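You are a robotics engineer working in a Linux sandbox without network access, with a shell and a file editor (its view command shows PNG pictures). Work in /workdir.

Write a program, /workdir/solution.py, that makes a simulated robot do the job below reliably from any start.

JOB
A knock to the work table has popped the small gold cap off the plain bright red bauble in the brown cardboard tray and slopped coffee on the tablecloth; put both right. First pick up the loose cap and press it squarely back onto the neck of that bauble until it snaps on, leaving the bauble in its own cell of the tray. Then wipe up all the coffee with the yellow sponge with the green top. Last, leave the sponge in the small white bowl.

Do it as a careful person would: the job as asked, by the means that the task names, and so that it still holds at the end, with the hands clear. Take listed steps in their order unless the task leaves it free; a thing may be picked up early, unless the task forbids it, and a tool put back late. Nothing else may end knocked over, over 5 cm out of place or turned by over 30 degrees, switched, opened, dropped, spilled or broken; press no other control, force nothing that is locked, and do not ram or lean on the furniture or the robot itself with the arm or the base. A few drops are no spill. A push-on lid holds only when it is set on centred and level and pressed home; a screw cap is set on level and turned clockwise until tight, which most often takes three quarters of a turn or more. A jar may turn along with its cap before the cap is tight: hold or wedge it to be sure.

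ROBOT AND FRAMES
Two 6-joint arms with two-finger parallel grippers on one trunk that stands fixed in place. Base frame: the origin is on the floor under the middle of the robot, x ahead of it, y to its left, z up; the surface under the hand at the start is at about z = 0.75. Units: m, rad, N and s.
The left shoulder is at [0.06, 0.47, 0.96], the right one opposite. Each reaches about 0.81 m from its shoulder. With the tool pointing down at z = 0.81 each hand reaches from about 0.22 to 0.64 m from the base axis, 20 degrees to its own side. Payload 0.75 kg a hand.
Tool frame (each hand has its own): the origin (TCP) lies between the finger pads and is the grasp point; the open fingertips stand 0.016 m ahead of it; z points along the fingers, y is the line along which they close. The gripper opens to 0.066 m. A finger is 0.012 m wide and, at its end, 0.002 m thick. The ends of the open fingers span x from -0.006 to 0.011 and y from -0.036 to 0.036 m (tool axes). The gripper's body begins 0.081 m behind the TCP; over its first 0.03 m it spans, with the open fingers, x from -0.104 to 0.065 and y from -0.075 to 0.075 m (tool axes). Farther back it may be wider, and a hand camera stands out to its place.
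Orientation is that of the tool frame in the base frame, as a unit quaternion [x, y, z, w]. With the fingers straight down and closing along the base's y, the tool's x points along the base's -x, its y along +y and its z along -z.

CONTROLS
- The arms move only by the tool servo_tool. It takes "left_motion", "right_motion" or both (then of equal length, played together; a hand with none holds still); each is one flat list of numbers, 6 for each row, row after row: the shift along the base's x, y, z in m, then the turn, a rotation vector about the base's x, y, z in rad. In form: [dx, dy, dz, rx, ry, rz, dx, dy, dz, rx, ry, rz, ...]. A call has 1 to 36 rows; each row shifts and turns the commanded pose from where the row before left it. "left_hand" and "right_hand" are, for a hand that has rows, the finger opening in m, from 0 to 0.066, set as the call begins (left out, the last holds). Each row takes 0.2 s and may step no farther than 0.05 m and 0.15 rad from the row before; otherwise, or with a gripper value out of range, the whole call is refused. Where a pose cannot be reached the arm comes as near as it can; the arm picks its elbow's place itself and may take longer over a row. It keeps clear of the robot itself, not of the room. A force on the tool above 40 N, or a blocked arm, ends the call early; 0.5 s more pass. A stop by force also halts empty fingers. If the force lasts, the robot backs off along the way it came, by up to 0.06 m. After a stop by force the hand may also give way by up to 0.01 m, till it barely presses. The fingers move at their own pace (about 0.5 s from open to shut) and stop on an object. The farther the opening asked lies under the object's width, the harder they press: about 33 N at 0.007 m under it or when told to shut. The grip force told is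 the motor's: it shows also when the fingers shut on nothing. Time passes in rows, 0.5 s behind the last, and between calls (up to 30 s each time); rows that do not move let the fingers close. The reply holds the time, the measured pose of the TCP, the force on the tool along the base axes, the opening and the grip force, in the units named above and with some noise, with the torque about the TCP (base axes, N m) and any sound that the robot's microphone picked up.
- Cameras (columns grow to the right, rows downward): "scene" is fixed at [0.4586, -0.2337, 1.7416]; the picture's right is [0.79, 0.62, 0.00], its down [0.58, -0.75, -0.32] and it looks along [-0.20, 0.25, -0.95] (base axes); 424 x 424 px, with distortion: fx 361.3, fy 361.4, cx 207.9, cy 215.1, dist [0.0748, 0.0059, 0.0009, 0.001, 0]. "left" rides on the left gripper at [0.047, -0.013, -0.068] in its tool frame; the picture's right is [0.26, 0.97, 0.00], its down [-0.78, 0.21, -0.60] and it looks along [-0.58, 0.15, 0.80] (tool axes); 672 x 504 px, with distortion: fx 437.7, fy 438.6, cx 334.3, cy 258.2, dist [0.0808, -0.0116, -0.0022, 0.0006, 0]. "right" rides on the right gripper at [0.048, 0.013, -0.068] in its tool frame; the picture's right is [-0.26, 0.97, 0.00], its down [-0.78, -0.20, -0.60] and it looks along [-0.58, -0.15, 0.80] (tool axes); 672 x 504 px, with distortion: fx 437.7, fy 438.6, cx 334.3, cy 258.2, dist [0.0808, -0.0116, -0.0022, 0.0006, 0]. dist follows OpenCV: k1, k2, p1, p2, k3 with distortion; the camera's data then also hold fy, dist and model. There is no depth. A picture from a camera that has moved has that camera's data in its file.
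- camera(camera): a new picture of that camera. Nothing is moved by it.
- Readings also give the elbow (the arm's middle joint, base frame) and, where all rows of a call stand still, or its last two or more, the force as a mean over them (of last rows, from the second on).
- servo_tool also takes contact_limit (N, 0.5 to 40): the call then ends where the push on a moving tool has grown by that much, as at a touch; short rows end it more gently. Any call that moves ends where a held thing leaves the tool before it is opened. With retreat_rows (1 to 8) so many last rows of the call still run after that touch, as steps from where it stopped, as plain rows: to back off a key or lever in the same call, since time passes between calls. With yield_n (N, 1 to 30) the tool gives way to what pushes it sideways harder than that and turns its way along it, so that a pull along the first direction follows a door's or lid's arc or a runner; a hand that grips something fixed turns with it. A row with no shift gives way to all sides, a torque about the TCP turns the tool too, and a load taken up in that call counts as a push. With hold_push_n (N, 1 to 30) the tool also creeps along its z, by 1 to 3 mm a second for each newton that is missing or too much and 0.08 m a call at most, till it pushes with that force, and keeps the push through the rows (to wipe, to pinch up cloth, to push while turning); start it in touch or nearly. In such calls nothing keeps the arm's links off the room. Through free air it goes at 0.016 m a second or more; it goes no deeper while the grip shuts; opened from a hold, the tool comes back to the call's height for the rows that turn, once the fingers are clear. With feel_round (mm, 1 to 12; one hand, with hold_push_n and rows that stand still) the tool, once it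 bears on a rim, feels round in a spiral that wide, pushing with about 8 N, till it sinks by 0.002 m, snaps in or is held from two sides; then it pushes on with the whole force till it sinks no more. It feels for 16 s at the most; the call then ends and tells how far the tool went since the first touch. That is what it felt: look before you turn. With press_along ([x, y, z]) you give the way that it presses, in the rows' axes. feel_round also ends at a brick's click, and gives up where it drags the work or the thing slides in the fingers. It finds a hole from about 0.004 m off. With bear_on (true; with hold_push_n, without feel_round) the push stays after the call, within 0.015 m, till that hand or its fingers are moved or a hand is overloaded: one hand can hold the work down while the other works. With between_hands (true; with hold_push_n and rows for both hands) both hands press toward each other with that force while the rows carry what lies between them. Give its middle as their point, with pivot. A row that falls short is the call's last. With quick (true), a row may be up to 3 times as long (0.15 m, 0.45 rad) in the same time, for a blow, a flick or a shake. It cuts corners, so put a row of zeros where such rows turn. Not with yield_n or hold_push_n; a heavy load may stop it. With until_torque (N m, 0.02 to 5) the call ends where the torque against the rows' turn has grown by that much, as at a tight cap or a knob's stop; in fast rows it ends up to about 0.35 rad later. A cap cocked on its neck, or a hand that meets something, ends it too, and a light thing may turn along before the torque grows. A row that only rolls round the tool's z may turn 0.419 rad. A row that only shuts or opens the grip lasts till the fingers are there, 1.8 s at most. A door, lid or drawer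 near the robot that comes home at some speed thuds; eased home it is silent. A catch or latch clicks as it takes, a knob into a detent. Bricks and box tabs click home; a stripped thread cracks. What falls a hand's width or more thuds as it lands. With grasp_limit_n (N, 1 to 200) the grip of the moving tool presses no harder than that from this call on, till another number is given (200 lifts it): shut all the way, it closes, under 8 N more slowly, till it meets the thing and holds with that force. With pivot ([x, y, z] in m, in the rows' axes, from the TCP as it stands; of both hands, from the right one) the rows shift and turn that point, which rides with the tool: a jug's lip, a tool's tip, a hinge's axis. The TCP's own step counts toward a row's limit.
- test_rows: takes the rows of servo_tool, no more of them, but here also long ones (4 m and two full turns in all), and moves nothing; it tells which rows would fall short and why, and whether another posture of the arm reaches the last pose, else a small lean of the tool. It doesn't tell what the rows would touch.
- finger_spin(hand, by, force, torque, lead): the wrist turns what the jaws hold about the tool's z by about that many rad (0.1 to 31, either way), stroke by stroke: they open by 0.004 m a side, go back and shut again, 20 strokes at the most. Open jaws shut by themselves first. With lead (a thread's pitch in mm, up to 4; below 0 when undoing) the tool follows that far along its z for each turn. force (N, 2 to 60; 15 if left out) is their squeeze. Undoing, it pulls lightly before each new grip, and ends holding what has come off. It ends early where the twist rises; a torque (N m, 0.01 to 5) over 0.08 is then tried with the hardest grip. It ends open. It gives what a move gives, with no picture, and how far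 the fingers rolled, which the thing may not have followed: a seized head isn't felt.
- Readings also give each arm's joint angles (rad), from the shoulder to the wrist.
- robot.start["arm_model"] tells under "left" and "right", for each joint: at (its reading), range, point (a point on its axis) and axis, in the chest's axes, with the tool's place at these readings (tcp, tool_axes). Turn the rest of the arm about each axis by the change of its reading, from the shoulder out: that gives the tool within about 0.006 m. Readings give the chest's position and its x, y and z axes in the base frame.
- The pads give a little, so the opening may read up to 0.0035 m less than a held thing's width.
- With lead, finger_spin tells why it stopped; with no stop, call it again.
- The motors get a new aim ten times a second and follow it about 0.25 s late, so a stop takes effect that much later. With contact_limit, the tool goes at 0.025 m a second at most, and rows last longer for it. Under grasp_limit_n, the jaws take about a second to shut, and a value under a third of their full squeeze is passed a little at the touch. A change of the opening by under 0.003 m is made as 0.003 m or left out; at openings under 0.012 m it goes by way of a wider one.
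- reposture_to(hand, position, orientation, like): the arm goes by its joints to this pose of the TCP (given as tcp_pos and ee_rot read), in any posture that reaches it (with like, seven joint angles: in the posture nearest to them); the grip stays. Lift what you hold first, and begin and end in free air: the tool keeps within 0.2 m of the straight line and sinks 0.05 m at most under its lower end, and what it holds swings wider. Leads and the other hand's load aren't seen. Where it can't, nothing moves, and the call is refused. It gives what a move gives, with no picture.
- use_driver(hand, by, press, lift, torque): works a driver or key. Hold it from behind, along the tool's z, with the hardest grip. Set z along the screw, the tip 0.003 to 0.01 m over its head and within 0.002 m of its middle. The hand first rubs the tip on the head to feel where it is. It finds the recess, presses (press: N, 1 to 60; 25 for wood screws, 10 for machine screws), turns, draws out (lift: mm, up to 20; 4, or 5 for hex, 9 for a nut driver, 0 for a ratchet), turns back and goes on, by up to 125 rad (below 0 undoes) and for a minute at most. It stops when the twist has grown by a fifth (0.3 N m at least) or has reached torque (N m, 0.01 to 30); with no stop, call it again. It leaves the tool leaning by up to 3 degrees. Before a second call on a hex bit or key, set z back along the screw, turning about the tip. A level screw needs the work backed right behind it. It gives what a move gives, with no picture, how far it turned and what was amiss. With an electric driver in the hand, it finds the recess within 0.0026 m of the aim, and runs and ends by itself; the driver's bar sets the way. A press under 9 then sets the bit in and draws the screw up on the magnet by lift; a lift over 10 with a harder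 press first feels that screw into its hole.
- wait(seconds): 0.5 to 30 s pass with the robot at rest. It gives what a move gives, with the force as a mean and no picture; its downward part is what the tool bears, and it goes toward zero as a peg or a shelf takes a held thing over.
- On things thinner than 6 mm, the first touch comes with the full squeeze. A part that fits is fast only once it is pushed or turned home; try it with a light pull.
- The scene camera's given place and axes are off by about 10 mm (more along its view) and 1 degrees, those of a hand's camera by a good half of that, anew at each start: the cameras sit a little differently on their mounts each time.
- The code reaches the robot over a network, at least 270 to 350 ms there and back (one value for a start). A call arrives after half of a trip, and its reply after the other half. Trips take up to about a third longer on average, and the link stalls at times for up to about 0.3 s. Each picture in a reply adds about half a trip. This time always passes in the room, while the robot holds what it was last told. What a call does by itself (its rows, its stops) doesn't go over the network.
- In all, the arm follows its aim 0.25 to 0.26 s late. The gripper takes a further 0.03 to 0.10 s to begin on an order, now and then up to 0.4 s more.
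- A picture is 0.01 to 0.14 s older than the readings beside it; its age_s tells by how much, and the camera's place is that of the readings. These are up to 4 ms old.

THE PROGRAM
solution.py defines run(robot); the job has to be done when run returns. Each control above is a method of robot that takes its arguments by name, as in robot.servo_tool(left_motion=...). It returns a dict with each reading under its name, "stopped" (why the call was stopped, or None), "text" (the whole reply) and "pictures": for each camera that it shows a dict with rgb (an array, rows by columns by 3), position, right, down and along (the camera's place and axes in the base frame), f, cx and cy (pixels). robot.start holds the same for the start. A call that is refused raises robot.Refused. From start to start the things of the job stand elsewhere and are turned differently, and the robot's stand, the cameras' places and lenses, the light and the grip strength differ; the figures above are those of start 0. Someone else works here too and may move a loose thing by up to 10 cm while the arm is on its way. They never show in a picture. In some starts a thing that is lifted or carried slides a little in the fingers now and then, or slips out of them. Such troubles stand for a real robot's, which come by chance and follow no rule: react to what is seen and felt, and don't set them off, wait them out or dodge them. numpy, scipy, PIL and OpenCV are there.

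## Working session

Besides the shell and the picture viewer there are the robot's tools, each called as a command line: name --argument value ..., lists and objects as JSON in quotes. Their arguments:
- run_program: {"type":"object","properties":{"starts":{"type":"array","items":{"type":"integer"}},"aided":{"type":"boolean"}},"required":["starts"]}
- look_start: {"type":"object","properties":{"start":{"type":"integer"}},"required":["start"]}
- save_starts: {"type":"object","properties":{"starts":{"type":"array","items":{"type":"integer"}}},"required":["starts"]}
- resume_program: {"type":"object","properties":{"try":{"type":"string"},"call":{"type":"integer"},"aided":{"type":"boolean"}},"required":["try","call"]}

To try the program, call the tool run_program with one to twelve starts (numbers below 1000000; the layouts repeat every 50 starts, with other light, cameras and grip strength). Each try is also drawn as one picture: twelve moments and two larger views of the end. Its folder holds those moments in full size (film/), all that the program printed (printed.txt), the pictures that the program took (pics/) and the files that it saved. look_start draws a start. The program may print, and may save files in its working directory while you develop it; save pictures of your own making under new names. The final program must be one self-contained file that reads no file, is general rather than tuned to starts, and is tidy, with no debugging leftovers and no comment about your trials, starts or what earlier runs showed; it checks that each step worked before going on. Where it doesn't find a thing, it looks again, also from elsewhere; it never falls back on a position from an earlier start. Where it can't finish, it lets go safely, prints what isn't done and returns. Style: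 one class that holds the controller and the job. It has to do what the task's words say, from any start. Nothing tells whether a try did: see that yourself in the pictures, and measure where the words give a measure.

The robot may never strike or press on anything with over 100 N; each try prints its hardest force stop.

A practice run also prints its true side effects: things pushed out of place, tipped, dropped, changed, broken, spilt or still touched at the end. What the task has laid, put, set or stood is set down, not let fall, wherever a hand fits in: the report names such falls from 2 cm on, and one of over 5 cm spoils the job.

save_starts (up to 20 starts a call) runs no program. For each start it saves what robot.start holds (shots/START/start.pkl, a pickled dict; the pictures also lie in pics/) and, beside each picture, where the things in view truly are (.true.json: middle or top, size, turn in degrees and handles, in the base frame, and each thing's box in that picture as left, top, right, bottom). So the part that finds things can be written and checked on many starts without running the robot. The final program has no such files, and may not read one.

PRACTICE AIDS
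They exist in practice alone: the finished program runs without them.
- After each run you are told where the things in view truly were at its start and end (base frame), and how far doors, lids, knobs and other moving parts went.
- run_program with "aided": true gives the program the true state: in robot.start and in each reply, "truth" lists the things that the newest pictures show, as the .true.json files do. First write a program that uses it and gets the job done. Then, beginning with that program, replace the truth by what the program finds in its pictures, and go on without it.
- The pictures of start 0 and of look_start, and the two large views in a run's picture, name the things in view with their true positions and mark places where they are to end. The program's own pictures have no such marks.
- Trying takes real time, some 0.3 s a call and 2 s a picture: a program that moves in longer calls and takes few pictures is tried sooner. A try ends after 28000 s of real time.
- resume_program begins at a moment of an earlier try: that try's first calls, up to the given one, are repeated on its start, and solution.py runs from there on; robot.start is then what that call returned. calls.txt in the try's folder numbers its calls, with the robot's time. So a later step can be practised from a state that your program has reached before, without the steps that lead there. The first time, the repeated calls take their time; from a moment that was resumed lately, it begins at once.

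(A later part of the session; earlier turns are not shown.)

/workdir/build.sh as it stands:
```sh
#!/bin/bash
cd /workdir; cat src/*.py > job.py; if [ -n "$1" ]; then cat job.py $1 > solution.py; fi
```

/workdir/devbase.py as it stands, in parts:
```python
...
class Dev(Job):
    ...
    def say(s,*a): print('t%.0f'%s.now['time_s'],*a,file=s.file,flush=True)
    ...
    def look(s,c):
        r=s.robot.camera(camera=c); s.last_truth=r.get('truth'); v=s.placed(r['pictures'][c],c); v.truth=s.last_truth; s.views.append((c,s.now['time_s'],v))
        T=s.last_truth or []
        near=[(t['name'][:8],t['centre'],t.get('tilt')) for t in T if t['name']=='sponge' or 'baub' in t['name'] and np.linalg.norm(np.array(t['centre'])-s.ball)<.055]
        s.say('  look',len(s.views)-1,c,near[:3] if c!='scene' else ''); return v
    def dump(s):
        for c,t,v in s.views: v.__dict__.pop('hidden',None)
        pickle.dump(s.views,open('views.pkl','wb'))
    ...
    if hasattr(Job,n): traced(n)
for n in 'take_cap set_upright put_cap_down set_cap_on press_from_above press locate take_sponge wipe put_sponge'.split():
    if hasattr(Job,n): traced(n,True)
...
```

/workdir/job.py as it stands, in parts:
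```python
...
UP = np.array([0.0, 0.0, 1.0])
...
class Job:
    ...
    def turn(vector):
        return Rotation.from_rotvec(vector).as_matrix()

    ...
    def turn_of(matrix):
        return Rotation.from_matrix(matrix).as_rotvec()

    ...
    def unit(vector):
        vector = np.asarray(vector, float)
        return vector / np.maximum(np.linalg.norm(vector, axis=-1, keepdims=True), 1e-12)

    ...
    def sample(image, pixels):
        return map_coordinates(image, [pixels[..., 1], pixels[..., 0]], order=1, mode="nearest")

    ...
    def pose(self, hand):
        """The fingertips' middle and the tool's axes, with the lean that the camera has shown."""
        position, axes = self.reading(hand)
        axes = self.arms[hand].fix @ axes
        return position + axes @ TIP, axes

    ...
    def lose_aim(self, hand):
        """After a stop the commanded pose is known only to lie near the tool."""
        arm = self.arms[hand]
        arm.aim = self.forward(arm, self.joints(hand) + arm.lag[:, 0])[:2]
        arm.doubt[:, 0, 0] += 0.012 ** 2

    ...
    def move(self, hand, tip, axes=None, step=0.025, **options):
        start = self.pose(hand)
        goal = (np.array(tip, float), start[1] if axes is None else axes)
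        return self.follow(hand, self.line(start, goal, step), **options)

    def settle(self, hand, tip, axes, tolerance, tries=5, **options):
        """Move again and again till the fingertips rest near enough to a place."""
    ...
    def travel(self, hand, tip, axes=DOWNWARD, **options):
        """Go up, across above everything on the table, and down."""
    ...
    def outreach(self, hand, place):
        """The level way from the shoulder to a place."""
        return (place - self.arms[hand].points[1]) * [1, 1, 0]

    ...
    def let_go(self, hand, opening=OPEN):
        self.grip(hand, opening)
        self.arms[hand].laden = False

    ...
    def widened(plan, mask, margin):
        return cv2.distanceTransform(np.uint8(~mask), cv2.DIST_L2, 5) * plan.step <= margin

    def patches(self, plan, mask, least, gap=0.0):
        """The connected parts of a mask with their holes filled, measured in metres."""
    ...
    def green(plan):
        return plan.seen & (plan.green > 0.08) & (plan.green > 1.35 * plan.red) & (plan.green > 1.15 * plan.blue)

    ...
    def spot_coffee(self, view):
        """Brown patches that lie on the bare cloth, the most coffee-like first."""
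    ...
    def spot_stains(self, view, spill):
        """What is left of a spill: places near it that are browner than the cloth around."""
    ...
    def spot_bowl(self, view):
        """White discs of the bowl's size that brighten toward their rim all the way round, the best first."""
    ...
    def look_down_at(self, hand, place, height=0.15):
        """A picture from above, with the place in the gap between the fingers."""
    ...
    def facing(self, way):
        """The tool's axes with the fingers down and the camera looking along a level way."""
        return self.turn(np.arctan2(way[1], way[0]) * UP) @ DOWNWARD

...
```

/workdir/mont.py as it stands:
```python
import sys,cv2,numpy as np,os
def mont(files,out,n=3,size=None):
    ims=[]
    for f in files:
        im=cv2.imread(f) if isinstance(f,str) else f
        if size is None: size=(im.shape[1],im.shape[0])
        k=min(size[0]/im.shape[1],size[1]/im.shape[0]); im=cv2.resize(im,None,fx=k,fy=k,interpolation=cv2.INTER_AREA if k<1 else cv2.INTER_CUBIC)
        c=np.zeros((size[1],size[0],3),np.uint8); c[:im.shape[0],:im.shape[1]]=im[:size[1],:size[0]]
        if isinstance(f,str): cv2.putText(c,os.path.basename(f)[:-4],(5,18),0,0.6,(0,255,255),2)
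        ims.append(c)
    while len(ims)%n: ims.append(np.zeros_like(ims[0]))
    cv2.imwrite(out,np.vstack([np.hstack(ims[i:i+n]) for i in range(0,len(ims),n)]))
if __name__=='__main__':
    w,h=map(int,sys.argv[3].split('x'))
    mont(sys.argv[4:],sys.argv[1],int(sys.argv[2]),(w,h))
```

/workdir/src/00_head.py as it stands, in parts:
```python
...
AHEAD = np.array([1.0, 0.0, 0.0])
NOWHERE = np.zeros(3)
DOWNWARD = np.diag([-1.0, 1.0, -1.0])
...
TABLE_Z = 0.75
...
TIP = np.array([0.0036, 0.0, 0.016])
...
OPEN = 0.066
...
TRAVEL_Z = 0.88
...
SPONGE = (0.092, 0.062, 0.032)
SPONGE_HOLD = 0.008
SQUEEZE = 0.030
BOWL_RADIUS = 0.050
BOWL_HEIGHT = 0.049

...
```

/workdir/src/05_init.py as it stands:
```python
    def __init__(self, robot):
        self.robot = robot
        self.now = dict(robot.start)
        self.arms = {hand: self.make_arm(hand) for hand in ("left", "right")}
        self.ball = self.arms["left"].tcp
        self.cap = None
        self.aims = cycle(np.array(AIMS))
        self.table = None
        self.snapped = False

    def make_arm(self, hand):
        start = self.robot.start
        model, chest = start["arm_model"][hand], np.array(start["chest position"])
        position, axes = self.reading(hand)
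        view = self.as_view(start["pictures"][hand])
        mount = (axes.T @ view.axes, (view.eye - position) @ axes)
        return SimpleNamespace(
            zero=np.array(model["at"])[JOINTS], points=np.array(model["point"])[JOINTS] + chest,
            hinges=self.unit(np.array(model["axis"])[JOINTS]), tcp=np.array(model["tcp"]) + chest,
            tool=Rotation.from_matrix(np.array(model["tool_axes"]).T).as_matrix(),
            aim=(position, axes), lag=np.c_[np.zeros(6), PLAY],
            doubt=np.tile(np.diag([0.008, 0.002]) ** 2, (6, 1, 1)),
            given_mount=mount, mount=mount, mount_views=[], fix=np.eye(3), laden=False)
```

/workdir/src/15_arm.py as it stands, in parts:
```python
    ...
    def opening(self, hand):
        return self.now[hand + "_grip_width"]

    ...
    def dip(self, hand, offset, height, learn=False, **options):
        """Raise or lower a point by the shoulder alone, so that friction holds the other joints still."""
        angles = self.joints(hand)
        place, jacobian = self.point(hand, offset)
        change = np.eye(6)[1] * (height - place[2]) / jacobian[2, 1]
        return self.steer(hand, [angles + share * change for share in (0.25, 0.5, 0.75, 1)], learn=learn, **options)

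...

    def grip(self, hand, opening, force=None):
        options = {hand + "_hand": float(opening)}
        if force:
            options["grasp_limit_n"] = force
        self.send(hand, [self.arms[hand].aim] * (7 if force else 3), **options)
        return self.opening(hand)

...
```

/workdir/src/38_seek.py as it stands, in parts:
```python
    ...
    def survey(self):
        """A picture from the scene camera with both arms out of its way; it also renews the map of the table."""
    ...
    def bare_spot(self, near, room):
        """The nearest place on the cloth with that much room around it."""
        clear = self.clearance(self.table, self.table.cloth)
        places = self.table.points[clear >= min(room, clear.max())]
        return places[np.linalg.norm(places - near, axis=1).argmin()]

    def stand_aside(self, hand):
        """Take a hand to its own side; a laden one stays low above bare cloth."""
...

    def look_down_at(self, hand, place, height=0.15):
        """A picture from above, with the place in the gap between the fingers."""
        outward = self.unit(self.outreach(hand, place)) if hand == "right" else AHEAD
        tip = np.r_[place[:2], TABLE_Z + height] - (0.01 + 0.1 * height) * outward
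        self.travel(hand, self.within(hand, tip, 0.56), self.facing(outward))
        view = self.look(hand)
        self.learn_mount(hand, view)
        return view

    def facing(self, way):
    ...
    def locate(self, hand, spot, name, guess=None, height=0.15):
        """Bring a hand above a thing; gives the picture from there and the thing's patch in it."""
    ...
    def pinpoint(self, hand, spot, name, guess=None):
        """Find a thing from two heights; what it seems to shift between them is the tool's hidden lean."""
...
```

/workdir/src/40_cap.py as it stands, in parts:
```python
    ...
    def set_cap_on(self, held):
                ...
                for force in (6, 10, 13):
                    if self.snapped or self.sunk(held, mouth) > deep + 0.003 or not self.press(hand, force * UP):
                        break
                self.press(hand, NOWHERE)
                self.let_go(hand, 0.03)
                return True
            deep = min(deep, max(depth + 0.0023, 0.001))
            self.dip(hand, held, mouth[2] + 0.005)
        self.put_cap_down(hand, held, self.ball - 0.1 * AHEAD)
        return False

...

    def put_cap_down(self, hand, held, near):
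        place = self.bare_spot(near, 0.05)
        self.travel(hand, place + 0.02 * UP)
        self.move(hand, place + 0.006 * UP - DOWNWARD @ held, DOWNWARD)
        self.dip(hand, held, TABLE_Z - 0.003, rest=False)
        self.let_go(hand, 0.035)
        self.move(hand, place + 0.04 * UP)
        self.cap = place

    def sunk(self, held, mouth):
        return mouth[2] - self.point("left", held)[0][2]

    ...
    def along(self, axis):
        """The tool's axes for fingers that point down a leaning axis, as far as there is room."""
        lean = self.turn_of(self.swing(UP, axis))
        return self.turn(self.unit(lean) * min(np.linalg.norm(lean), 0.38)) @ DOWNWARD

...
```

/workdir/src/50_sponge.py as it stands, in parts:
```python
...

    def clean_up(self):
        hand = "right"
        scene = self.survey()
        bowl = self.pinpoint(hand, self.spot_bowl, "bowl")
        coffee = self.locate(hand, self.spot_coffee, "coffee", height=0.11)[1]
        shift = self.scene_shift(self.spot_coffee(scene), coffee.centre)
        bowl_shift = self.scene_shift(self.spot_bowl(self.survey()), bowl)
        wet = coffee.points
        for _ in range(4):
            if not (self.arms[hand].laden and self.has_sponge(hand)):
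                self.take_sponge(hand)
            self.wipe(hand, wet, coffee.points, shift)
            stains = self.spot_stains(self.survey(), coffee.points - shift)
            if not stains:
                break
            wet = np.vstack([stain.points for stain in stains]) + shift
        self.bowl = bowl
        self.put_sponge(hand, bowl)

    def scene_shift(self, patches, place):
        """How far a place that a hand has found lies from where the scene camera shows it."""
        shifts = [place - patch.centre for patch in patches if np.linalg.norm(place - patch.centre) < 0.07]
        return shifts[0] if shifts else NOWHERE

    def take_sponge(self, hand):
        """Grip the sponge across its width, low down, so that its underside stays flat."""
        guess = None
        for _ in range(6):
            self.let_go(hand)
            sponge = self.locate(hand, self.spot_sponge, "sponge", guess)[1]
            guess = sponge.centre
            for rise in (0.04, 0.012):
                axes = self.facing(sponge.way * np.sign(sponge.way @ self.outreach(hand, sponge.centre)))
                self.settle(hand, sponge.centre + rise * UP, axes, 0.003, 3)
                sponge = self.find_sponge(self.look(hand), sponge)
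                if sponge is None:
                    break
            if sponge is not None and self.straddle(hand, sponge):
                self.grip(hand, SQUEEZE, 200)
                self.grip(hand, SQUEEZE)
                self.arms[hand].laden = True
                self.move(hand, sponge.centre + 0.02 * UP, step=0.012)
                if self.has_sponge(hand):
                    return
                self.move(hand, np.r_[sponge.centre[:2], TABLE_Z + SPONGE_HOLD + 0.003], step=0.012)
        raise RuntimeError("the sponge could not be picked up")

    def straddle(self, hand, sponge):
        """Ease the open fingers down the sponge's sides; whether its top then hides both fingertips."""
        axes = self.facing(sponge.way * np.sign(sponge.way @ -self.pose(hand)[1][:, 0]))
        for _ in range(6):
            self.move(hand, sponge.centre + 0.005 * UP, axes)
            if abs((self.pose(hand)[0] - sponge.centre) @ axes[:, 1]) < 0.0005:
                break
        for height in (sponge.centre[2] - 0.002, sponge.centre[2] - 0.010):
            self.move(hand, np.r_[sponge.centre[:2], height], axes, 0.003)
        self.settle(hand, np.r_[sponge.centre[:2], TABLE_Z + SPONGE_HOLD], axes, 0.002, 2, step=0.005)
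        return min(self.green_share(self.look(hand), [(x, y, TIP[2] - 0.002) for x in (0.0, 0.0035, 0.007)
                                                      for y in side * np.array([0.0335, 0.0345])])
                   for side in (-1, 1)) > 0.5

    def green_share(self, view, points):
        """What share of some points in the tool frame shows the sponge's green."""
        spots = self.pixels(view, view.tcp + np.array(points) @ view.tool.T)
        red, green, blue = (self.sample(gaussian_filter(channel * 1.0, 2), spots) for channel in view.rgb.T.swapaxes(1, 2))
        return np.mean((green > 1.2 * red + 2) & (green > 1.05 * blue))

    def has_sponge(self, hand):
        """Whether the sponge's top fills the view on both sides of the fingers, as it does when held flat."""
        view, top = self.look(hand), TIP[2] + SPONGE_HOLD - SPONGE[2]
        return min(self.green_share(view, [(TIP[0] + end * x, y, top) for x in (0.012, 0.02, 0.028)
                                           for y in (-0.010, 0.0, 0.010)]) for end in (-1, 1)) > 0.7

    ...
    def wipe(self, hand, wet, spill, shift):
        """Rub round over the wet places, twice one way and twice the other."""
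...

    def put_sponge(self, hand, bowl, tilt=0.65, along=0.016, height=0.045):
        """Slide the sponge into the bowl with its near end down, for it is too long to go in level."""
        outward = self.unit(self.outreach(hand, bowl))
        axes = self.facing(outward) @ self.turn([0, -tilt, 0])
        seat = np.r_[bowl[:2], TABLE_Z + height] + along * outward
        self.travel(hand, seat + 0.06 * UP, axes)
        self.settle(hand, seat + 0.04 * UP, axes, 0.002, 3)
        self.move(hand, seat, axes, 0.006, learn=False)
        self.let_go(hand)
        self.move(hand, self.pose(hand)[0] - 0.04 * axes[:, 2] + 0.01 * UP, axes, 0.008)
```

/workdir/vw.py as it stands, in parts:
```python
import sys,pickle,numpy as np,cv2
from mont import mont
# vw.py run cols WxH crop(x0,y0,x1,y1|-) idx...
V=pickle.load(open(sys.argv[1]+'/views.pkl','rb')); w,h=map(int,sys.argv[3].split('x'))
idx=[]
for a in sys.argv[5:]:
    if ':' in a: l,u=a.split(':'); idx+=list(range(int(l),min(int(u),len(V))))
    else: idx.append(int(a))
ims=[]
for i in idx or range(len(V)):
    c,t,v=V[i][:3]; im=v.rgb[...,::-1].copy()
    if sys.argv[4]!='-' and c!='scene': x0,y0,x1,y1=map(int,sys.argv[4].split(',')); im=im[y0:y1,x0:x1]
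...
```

resume_program --try "026_start7" --call 40 --aided true

```text
start 7: the program ran to its end; ended at 189 s after 34 calls; force stops 0; side effects: none; picture: runs/028_start7/film.png
truly, at the start (base frame, m): plain bauble middle [0.374, 0.278, 0.786], turned -90.0 degrees; sponge middle [0.289, -0.24, 0.766]; weighing bowl middle [0.442, -0.296, 0.774], turned -100.0 degrees; bauble cap middle [0.374, 0.062, 0.823], turned -90.0 degrees; bauble cap middle [0.29, 0.02, 0.759], turned -90.0 degrees; plain bauble middle [0.374, 0.062, 0.786], turned -90.0 degrees; bauble cap middle [0.374, 0.134, 0.823], turned -90.0 degrees; bauble cap middle [0.374, 0.206, 0.823], turned -90.0 degrees; kitchen scale tare button middle [0.539, -0.155, 0.769], slid to -0.0 (shut 0.0, open 0.002); bauble cap middle [0.446, 0.134, 0.823], turned -90.0 degrees; plain bauble middle [0.374, 0.134, 0.786], turned -90.0 degrees; bauble cap middle [0.446, 0.206, 0.823], turned -90.0 degrees; plain bauble middle [0.374, 0.206, 0.786], turned -90.0 degrees; plain bauble middle [0.446, 0.134, 0.786], turned -90.0 degrees; bauble tray middle [0.41, 0.17, 0.764], turned -90.0 degrees; plain bauble middle [0.446, 0.206, 0.786], turned -90.0 degrees
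truly, at the end (base frame, m): plain bauble middle [0.374, 0.278, 0.786], turned -90.0 degrees; sponge middle [0.447, -0.29, 0.8]; weighing bowl middle [0.435, -0.299, 0.774], turned -100.0 degrees; rubber stamp middle [0.54, -0.39, 0.789], turned -90.0 degrees; transfer sheet middle [0.57, -0.28, 0.751], its own corners [[0.525, -0.235, 0.75], [0.525, -0.325, 0.75], [0.615, -0.325, 0.75], [0.615, -0.235, 0.75]], 100% lying open; kitchen scale tare button middle [0.539, -0.155, 0.769], slid to -0.0 (shut 0.0, open 0.002); gift card middle [0.545, -0.51, 0.75], turned -90.0 degrees; ink pad middle [0.68, -0.39, 0.758], turned -90.0 degrees; kitchen scale middle [0.625, -0.1, 0.759], turned -90.0 degrees; bauble top half middle [0.76, -0.25, 0.819], turned -90.0 degrees; fillable bauble middle [0.76, -0.25, 0.773], turned -90.0 degrees; wooden ring stand middle [0.76, -0.25, 0.757], turned -90.0 degrees; bauble cap middle [0.446, 0.278, 0.823], turned -90.0 degrees; bauble cap middle [0.374, 0.062, 0.823], turned -90.0 degrees; bauble cap middle [0.29, 0.02, 0.759], turned -90.0 degrees; star-print card stand middle [0.7, -0.53, 0.761], turned -87.0 degrees
truly, parts that move: kitchen scale tare button slides from 0 (shut) to 2 (open) mm: -0 at the start, -0 to -0 on the way, -0 at the end; heat press switch slides from 0 (shut) to 14 (open) mm: 0 at the start, 0 to 0 on the way, 0 at the end; cash box lid turns from 0 (shut) to 105 (open) degrees: -0 at the start, -0 to -0 on the way, -0 at the end
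```

```bash
cd /workdir; cat runs/028_start7/log.txt | cut -c1-150; python vw.py runs/028_start7 4 400x300 -
```

```text
t125    . r [ 364.3 -330.8  845.2] F [-6.3 -1.6 -3.4] w 31.4 g 10 q [ 23   8 121   3  50  -3]  
t125   look 0 right [('sponge', [0.369, -0.329, 0.853], None)]
t128    . r [ 438.8 -294.   826.7] F [-8.3 -3.8 -1.5] w 31.4 g 10 q [ 24  23 103   3  54  -3]  
t130    . r [ 443.9 -296.3  830.1] F [2.8 1.6 0.8] w 31.4 g 11 q [ 23  23 102   3  54  -3]  
t132    . r [ 439.4 -295.1  826.8] F [ 1.9 -0.1  0.1] w 31.4 g 10 q [ 24  23 103   3  53  -3]  
t134    . r [ 439.8 -294.8  828.4] F [-11.7  -5.3  -2.6] w 31.4 g 10 q [ 24  23 102   3  54  -3]  
t136    . r [ 443.1 -293.2  830.3] F [4.4 1.1 1.3] w 31.4 g 10 q [ 24  23 102   3  54  -3]  
t136   look 1 right [('sponge', [0.447, -0.291, 0.838], None)]
t139    . r [ 441.  -293.7  809.6] F [-4.4 -1.1 -1.6] w 31.4 g 10 q [ 24  25 103   3  51  -3]  
t141    . r [ 441.2 -293.8  809.7] F [ 8.6  2.5 -0.9] w 31.4 g 10 q [ 24  25 103   3  51  -3]  
t143    . r [ 441.3 -293.8  809.4] F [10.4  4.6 -0.8] w 31.4 g 10 q [ 24  25 103   3  51  -3]  
t145    . r [ 441.  -293.7  809.7] F [10.3  4.4 -0.5] w 31.4 g 10 q [ 24  25 103   3  51  -3]  
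t147    . r [ 440.6 -294.1  809.8] F [ 3.7  1.9 -0.5] w 31.4 g 10 q [ 24  25 103   3  51  -3]  
t147   look 2 right [('sponge', [0.445, -0.291, 0.817], None)]
t151    . r [ 442.2 -293.5  791.3] F [-1.6 -0.2  1.8] w 31.4 g 10 q [ 24  27 103   3  48  -4]  
t151   look 3 right [('sponge', [0.445, -0.291, 0.806], None)]
t154    . r [ 443.7 -293.8  783.6] F [ 0.1 -0.8  2.7] w 31.4 g 11 q [ 24  28 103   3  47  -3]  
t154   look 4 right [('sponge', [0.447, -0.291, 0.8], None)]
t157    . r [ 443.9 -293.8  773.7] F [-2.3 -2.2  3.1] w 31.5 g 11 q [ 24  29 104   3  45  -3]  
t157   look 5 right [('sponge', [0.446, -0.292, 0.794], None)]
t160    . r [ 444.9 -292.7  767.2] F [-0.7 -0.8  5.9] w 31.5 g 11 q [ 24  30 104   3  43  -3]  
t160   look 6 right [('sponge', [0.447, -0.292, 0.79], None)]
t162    . r [ 445.  -292.5  767.2] F [-1.2 -1.   5.7] w 49.6 g 5 q [ 23  30 104   4  43  -3]  
t162   look 7 right [('sponge', [0.448, -0.291, 0.792], None)]
t169    . r [ 445.5 -293.1  768.1] F [3.6 0.4 9.1] w 56.6 g 0 q [ 24  30 104   3  43  -3]  
t169   look 8 right [('sponge', [0.449, -0.29, 0.791], None)]
t174    . r [ 440.7 -294.8  836.7] F [ 6.   1.8 -4.1] w 65.9 g 0 q [ 24  22 102   3  55  -3]  
t174   look 9 right [('sponge', [0.447, -0.29, 0.8], None)]
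t177    . r [ 418.4 -303.8  901.3] F [11.6  6.5  1.5] w 65.9 g 0 q [ 23  12 103   3  64  -3]  
t177   look 10 right [('sponge', [0.447, -0.29, 0.8], None)]
t177   look 11 right [('sponge', [0.447, -0.29, 0.8], None)]
12
```

View /workdir/tmp/a.png

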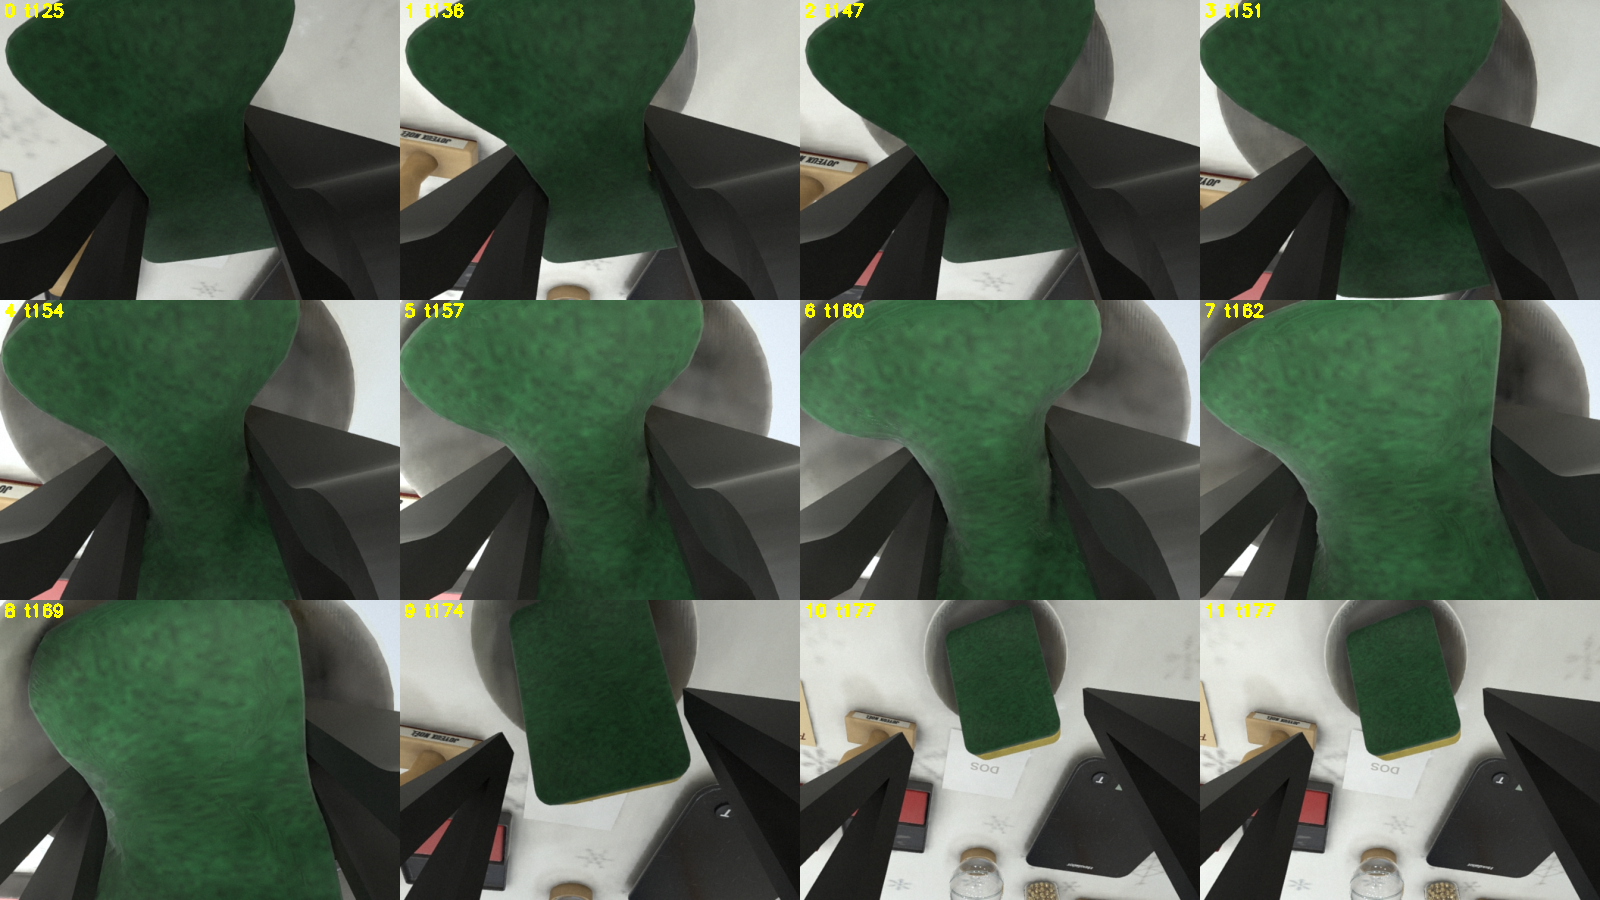

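```bash
cd /workdir; cat > devres2.py <<'E'
def run(robot):
    J=Dev(robot); h='right'
    try:
        J.arms[h].laden=True
        far=J.pose(h)[0][0]>.34
        J.arms[h].fix=J.turn(np.array([69.6,-11.3,0] if far else [-50,11.8,0])*1e-3)
        bowl=np.array([.4969,-.2244,.799] if far else [.436,-.298,.799])
        J.lose_aim(h)
        out=J.unit(J.outreach(h,bowl)); ax=J.facing(out)
        J.travel(h,bowl+.05*UP,ax)
        J.settle(h,bowl+.012*UP,ax,.001,2); J.look(h)
        for d in (.02,.038):
            J.move(h,bowl-d*UP,ax,.005,learn=False); J.look(h)
        J.let_go(h,.052); J.look(h)
        J.move(h,bowl-.02*UP,ax,.005,right_hand=.066); J.look(h)
        J.move(h,bowl+.04*UP,ax,.006); J.look(h)
        J.look_down_at(h,bowl); robot.wait(seconds=10); J.look(h)
    finally: J.dump()
E
cat devbase.py devres2.py > dev.py; ./build.sh dev.py
```

```text
(no output)
```

resume_program --try "026_start7" --call 40 --aided true

```text
start 7: the program ran to its end; ended at 163 s after 20 calls; force stops 0; side effects: bead bowl was pushed out of place; bead bowl is still touched; sponge is still touched; picture: runs/029_start7/film.png
truly, at the start (base frame, m): plain bauble middle [0.374, 0.278, 0.786], turned -90.0 degrees; sponge middle [0.289, -0.24, 0.766]; weighing bowl middle [0.442, -0.296, 0.774], turned -100.0 degrees; bauble cap middle [0.374, 0.062, 0.823], turned -90.0 degrees; bauble cap middle [0.29, 0.02, 0.759], turned -90.0 degrees; plain bauble middle [0.374, 0.062, 0.786], turned -90.0 degrees; bauble cap middle [0.374, 0.134, 0.823], turned -90.0 degrees; bauble cap middle [0.374, 0.206, 0.823], turned -90.0 degrees; kitchen scale tare button middle [0.539, -0.155, 0.769], slid to -0.0 (shut 0.0, open 0.002);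 bauble cap middle [0.446, 0.134, 0.823], turned -90.0 degrees; plain bauble middle [0.374, 0.134, 0.786], turned -90.0 degrees; bauble cap middle [0.446, 0.206, 0.823], turned -90.0 degrees; plain bauble middle [0.374, 0.206, 0.786], turned -90.0 degrees; plain bauble middle [0.446, 0.134, 0.786], turned -90.0 degrees; bauble tray middle [0.41, 0.17, 0.764], turned -90.0 degrees; plain bauble middle [0.446, 0.206, 0.786], turned -90.0 degrees
truly, at the end (base frame, m): plain bauble middle [0.374, 0.278, 0.786], turned -90.0 degrees; sponge middle [0.417, -0.307, 0.92]; weighing bowl middle [0.416, -0.307, 0.909], turned -101.0 degrees; rubber stamp middle [0.54, -0.39, 0.789], turned -90.0 degrees; transfer sheet middle [0.57, -0.28, 0.751], its own corners [[0.525, -0.235, 0.75], [0.525, -0.325, 0.75], [0.615, -0.325, 0.75], [0.615, -0.235, 0.75]], 100% lying open; kitchen scale tare button middle [0.539, -0.155, 0.769], slid to -0.0 (shut 0.0, open 0.002); gift card middle [0.545, -0.51, 0.75], turned -90.0 degrees; ink pad middle [0.68, -0.39, 0.758], turned -90.0 degrees; kitchen scale middle [0.625, -0.1, 0.759], turned -90.0 degrees; bauble top half middle [0.76, -0.25, 0.819], turned -90.0 degrees; fillable bauble middle [0.76, -0.25, 0.773], turned -90.0 degrees; bauble cap middle [0.446, 0.278, 0.823], turned -90.0 degrees; bauble cap middle [0.374, 0.062, 0.823], turned -90.0 degrees; bauble cap middle [0.29, 0.02, 0.759], turned -90.0 degrees; star-print card stand middle [0.7, -0.53, 0.761], turned -87.0 degrees; plain bauble middle [0.374, 0.062, 0.786], turned -90.0 degrees
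truly, parts that move: kitchen scale tare button slides from 0 (shut) to 2 (open) mm: -0 at the start, -0 to -0 on the way, -0 at the end; heat press switch slides from 0 (shut) to 14 (open) mm: 0 at the start, 0 to 0 on the way, 0 at the end; cash box lid turns from 0 (shut) to 105 (open) degrees: -0 at the start, -0 to -0 on the way, -0 at the end
```

```bash
cd /workdir; cat runs/029_start7/log.txt | cut -c1-150; python vw.py runs/029_start7 4 400x300 -
```

```text
t126    . r [ 431.5 -300.4  842.5] F [-11.8  -4.1  -3.1] w 31.4 g 10 q [ 23  20 103   3  56  -3]  
t128    . r [ 435.7 -298.3  810. ] F [ 2.9  0.9 -0.1] w 31.4 g 10 q [ 23  24 105   3  50  -3]  
t130    . r [ 436.8 -298.5  811.3] F [6.4 3.9 0.6] w 31.4 g 10 q [ 23  24 104   3  50  -3]  
t130   look 0 right [('sponge', [0.441, -0.296, 0.819], None)]
t134    . r [ 437.3 -297.3  782.7] F [-8.7 -3.2  3.6] w 31.5 g 11 q [ 23  27 105   3  45  -3]  
t134   look 1 right [('sponge', [0.441, -0.294, 0.804], None)]
t137    . r [ 438.4 -298.2  764.2] F [-4.6 -1.2  5.1] w 31.6 g 11 q [ 23  29 106   3  43  -4]  
t137   look 2 right [('sponge', [0.441, -0.295, 0.789], None)]
t139    . r [ 439.  -298.5  764.2] F [-6.4 -4.   2.4] w 52.4 g 3 q [ 23  29 106   3  43  -3]  
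t139   look 3 right [('sponge', [0.443, -0.296, 0.786], None)]
t142    . r [ 434.7 -299.4  775. ] F [-0.7  0.  -5. ] w 54.0 g 0 q [ 23  28 105   3  45  -3]  
t142   look 4 right [('sponge', [0.439, -0.298, 0.794], None)]
t147    . r [ 436.6 -297.4  840.7] F [10.7  3.7 -0.2] w 54.5 g 0 q [ 24  20 103   3  55  -3]  
t147   look 5 right [('sponge', [0.441, -0.296, 0.86], None)]
t150    . r [ 412.  -307.7  899.4] F [ 0.2  1.2 -2.4] w 54.6 g 0 q [ 23  11 105   3  63  -3]  
t150   look 6 right [('sponge', [0.417, -0.307, 0.919], None)]
t150   look 7 right [('sponge', [0.417, -0.307, 0.92], None)]
8
```

View /workdir/tmp/a.png

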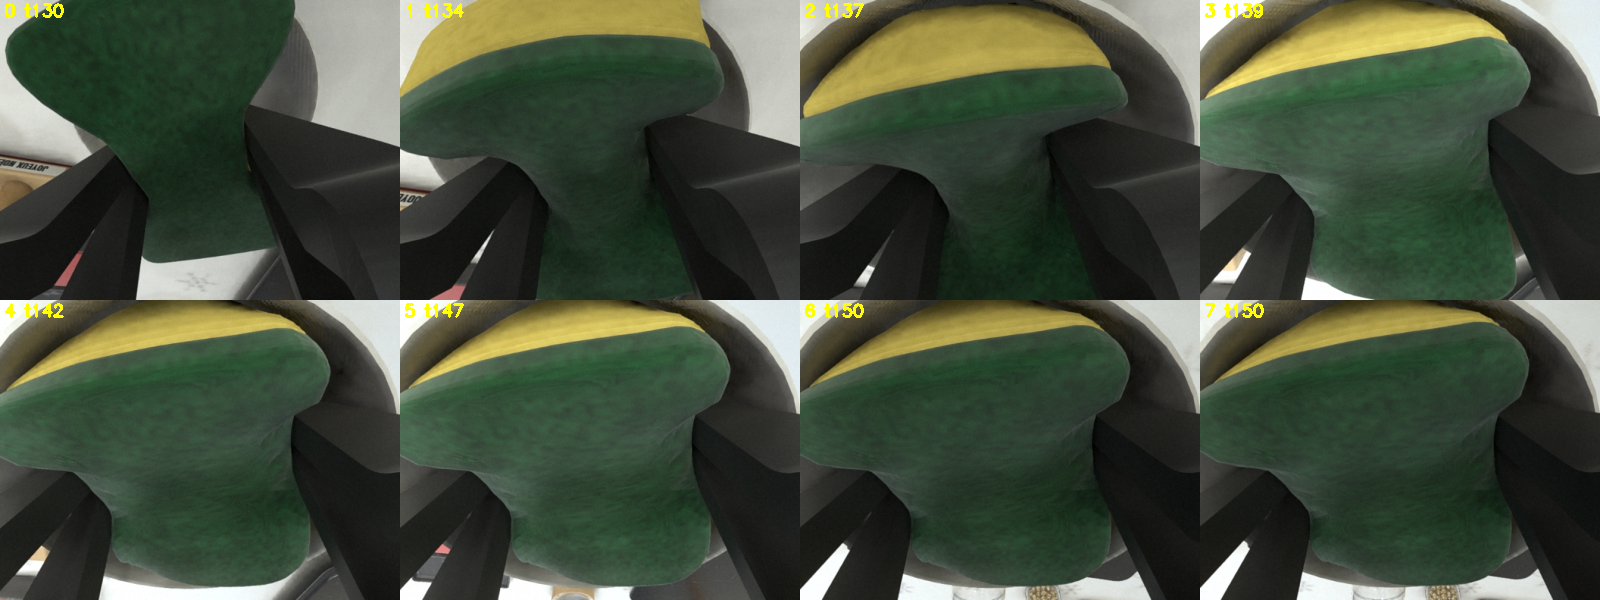

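```bash
cd /workdir
python - <<'E'
s=open('src/50_sponge.py').read()
a=s.index("    def clean_up"); b=s.index("    def scene_shift")
s=s[:a]+'''    def wipe_up(self):
        """Wipe till the scene camera shows no stain; the bowl is measured first, while the hand can still see."""
        hand = "right"
        self.find_bowl(hand)
        coffee = self.locate(hand, self.spot_coffee, "coffee", height=0.11)[1]
        shift = self.scene_shift(self.spot_coffee(self.survey()), coffee.centre)
        wet = coffee.points
        for _ in range(6):
            self.take_sponge(hand)
            self.wipe(hand, wet, coffee.points, shift)
            stains = self.spot_stains(self.survey(), coffee.points - shift)
            if self.has_sponge(hand):
                if not stains:
                    return
                wet = np.vstack([stain.points for stain in stains]) + shift
        raise RuntimeError("stains remain")

    def find_bowl(self, hand):
        bowl = self.pinpoint(hand, self.spot_bowl, "bowl")
        self.bowl = SimpleNamespace(centre=bowl, shift=self.scene_shift(self.spot_bowl(self.survey()), bowl))

    def stow_sponge(self):
        hand = "right"
        for _ in range(4):
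            self.take_sponge(hand)
            if self.carry_to_bowl(hand):
                self.put_sponge(hand)
                if self.sponge_in_bowl(hand):
                    return
        raise RuntimeError("it would not stay there")

'''+s[b:]
s=s.replace('''        guess = None
        for _ in range(6):
            self.let_go(hand)
''','''        if self.arms[hand].laden and self.has_sponge(hand):
            return
        guess = None
        for _ in range(6):
            self.let_go(hand)
''')
s=s.replace('''                if self.has_sponge(hand):
                    return
                self.move(hand, np.r_[sponge''','''                if self.has_sponge(hand):
                    near = np.linalg.norm(self.table.points - sponge.centre, axis=-1) < 0.1
                    self.table.cloth |= self.widened(self.table, self.green(self.table) & near, 0.012)
                    return
                self.move(hand, np.r_[sponge''')
s=s.replace('''        return min(self.green_share(self.look(hand), [(x, y, TIP[2] - 0.002) for x in (0.0, 0.0035, 0.007)
                                                      for y in side * np.array([0.0335, 0.0345])])
                   for side in (-1, 1)) > 0.5
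''','''        view = self.look(hand)
        return min(self.green_share(view, [(x, side * y, TIP[2] - 0.002) for x in (0.0, 0.0035, 0.007)
                                           for y in (0.0335, 0.0345)]) for side in (-1, 1)) > 0.5
''')
s=s.replace('''        red, green, blue = (self.sample(gaussian_filter(channel * 1.0, 2), spots) for channel in view.rgb.T.swapaxes(1, 2))
''','''        red, green, blue = (self.sample(gaussian_filter(view.rgb[..., i] * 1.0, 2), spots) for i in range(3))
''')
a=s.index("    def put_sponge")
s=s[:a]+'''    def carry_to_bowl(self, hand):
        """Stop short of the bowl and see whether it still stands there; whether the sponge has come along."""
        for _ in range(3):
            outward = self.unit(self.outreach(hand, self.bowl.centre))
            short = np.r_[self.bowl.centre[:2], TRAVEL_Z] - 0.13 * outward
            self.travel(hand, self.beyond(hand, short, 0.24), self.facing(np.cross(outward, UP)))
            bowls = self.spot_bowl(self.look("scene")) or self.spot_bowl(self.survey())
            if not bowls or np.linalg.norm(bowls[0].centre + self.bowl.shift - self.bowl.centre) < 0.006:
                break
            self.bowl.centre = bowls[0].centre + self.bowl.shift
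        return self.has_sponge(hand)

    def put_sponge(self, hand):
        """Slide the sponge into the bowl with one end down, for it is too long to go in level."""
        way = np.cross(self.unit(self.outreach(hand, self.bowl.centre)), UP)
        axes = self.facing(way) @ self.turn([0, -SLANT, 0])
        seat = self.bowl.centre + 0.009 * way + (SPONGE[2] / 2 - SPONGE_HOLD) * axes[:, 2]
        self.travel(hand, seat + 0.012 * way + 0.07 * UP, axes)
        self.settle(hand, seat + 0.012 * way + 0.04 * UP, axes, 0.002, 3)
        self.move(hand, seat + 0.010 * way + 0.012 * UP, axes, 0.008)
        self.move(hand, seat - 0.002 * UP, axes, 0.005, learn=False)
        self.let_go(hand)
        self.move(hand, self.pose(hand)[0] - 0.05 * axes[:, 2], axes, 0.006)

    def sponge_in_bowl(self, hand):
        """Whether the sponge's green covers the bowl's middle and no empty bowl stands anywhere."""
        plan = self.plan(self.look_down_at(hand, self.bowl.centre, 0.2), self.bowl.centre[2] + 0.012)
        tops = self.patches(plan, self.green(plan), 0.003, 0.004)
        covered = any(np.linalg.norm((top.centre - self.bowl.centre)[:2]) < 0.03 for top in tops)
        return covered and not self.spot_bowl(self.survey())
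'''
open('src/50_sponge.py','w').write(s)

s=open('src/15_arm.py').read()
s=s.replace('''    def grip(self''','''    def beyond(self, hand, place, reach):
        way = self.outreach(hand, place)
        return place + self.unit(way) * max(reach - np.linalg.norm(way), 0)

    def grip(self''')
open('src/15_arm.py','w').write(s)
s=open('src/00_head.py').read()
s=s.replace("SQUEEZE = 0.030\n","SQUEEZE = 0.030\nSLANT = 0.48\n")
open('src/00_head.py','w').write(s)
s=open('src/05_init.py').read()
s=s.replace("        self.table = None\n","        self.table = None\n        self.bowl = None\n")
s=s.replace('''    def make_arm''','''    def run(self):
        steps = {"the cap is not on the bauble": self.cap_bauble,
                 "the coffee is not all wiped up": self.wipe_up,
                 "the sponge is not in the bowl": self.stow_sponge}
        undone = list(steps)
        try:
            for step in steps.values():
                step()
                undone.pop(0)
        except (RuntimeError, self.robot.Refused) as trouble:
            print(f"Not done: {undone[0]} ({trouble})", *undone[1:], sep="; ")
        else:
            print("Done: the cap is on, the coffee is wiped up and the sponge is in the bowl.")
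        self.clear_hands()

    def clear_hands(self):
        """Set down on bare cloth whatever is still held, and stand aside."""
        for hand, arm in self.arms.items():
            if arm.laden:
                self.lose_aim(hand)
                self.set_down(hand, self.pose(hand)[0])
            self.stand_aside(hand)

    def make_arm''')
open('src/05_init.py','w').write(s)

s=open('src/40_cap.py').read()
a=s.index("    def put_cap_down"); b=s.index("    def sunk")
s=s[:a]+s[b:]
s=s.replace("        self.put_cap_down(hand, held, self.ball - 0.1 * AHEAD)\n","        self.cap = self.set_down(hand, self.ball - 0.1 * AHEAD)\n")
open('src/40_cap.py','w').write(s)
s=open('src/38_seek.py').read()
s=s.replace('''    def look_down_at''','''    def set_down(self, hand, near):
        """Put what a hand holds on the bare cloth; gives the place."""
        room, hold = (0.05, 0.001) if self.opening(hand) < 0.02 else (0.07, SPONGE_HOLD)
        place = self.bare_spot(near, room)
        self.travel(hand, place + (hold + 0.02) * UP)
        self.move(hand, place + (hold + 0.006) * UP, DOWNWARD)
        self.dip(hand, NOWHERE, TABLE_Z + hold - 0.003, rest=False)
        self.let_go(hand, min(self.opening(hand) * 2.3, OPEN))
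        self.move(hand, place + 0.05 * UP, step=0.012)
        return place

    def look_down_at''')
open('src/38_seek.py','w').write(s)
s=open('devbase.py').read()
s=s.replace("put_cap_down","set_down").replace("wipe put_sponge","wipe put_sponge carry_to_bowl sponge_in_bowl")
open('devbase.py','w').write(s)
E
cat > devall.py <<'E'
def run(robot):
    J=Dev(robot)
    try: J.run(); J.say('fix',J.turn_of(J.arms['right'].fix)*1e3)
    finally: J.dump()
E
cat > devsp.py <<'E'
def run(robot):
    J=Dev(robot); h='right'
    try:
        J.wipe_up(); J.stow_sponge(); J.say('fix',J.turn_of(J.arms[h].fix)*1e3)
    finally: J.dump()
E
cat devbase.py devsp.py > dev.py; ./build.sh dev.py; python - <<'E'
import json,glob,numpy as np
R=[]
for i in range(50):
    T={}
    for f in glob.glob(f'shots/{i}/pics/*.true.json'):
        d=json.load(open(f)); d=d if isinstance(d,list) else d.get('things',d)
        for t in d:
            if t['name'] in('sponge','weighing bowl'): T[t['name']]=np.array(t['centre'])
    if len(T)==2: R.append((i,np.hypot(*(T['weighing bowl'][:2]-[.06,-.47])),np.hypot(*(T['sponge'][:2]-[.06,-.47])),np.hypot(*(T['sponge']-T['weighing bowl'])[:2])))
R=np.array(R); print(len(R))
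for k in (1,2,3): o=R[R[:,k].argsort()]; print(k,[(int(r[0]),round(r[k],3)) for r in list(o[:4])+list(o[-3:])])
E
```

```text
50
1 [(37, np.float64(0.296)), (48, np.float64(0.348)), (49, np.float64(0.354)), (4, np.float64(0.376)), (23, np.float64(0.495)), (0, np.float64(0.5)), (45, np.float64(0.52))]
2 [(36, np.float64(0.227)), (39, np.float64(0.237)), (34, np.float64(0.247)), (20, np.float64(0.249)), (16, np.float64(0.407)), (45, np.float64(0.437)), (42, np.float64(0.47))]
3 [(27, np.float64(0.105)), (37, np.float64(0.116)), (26, np.float64(0.12)), (6, np.float64(0.13)), (15, np.float64(0.216)), (10, np.float64(0.229)), (24, np.float64(0.229))]
```

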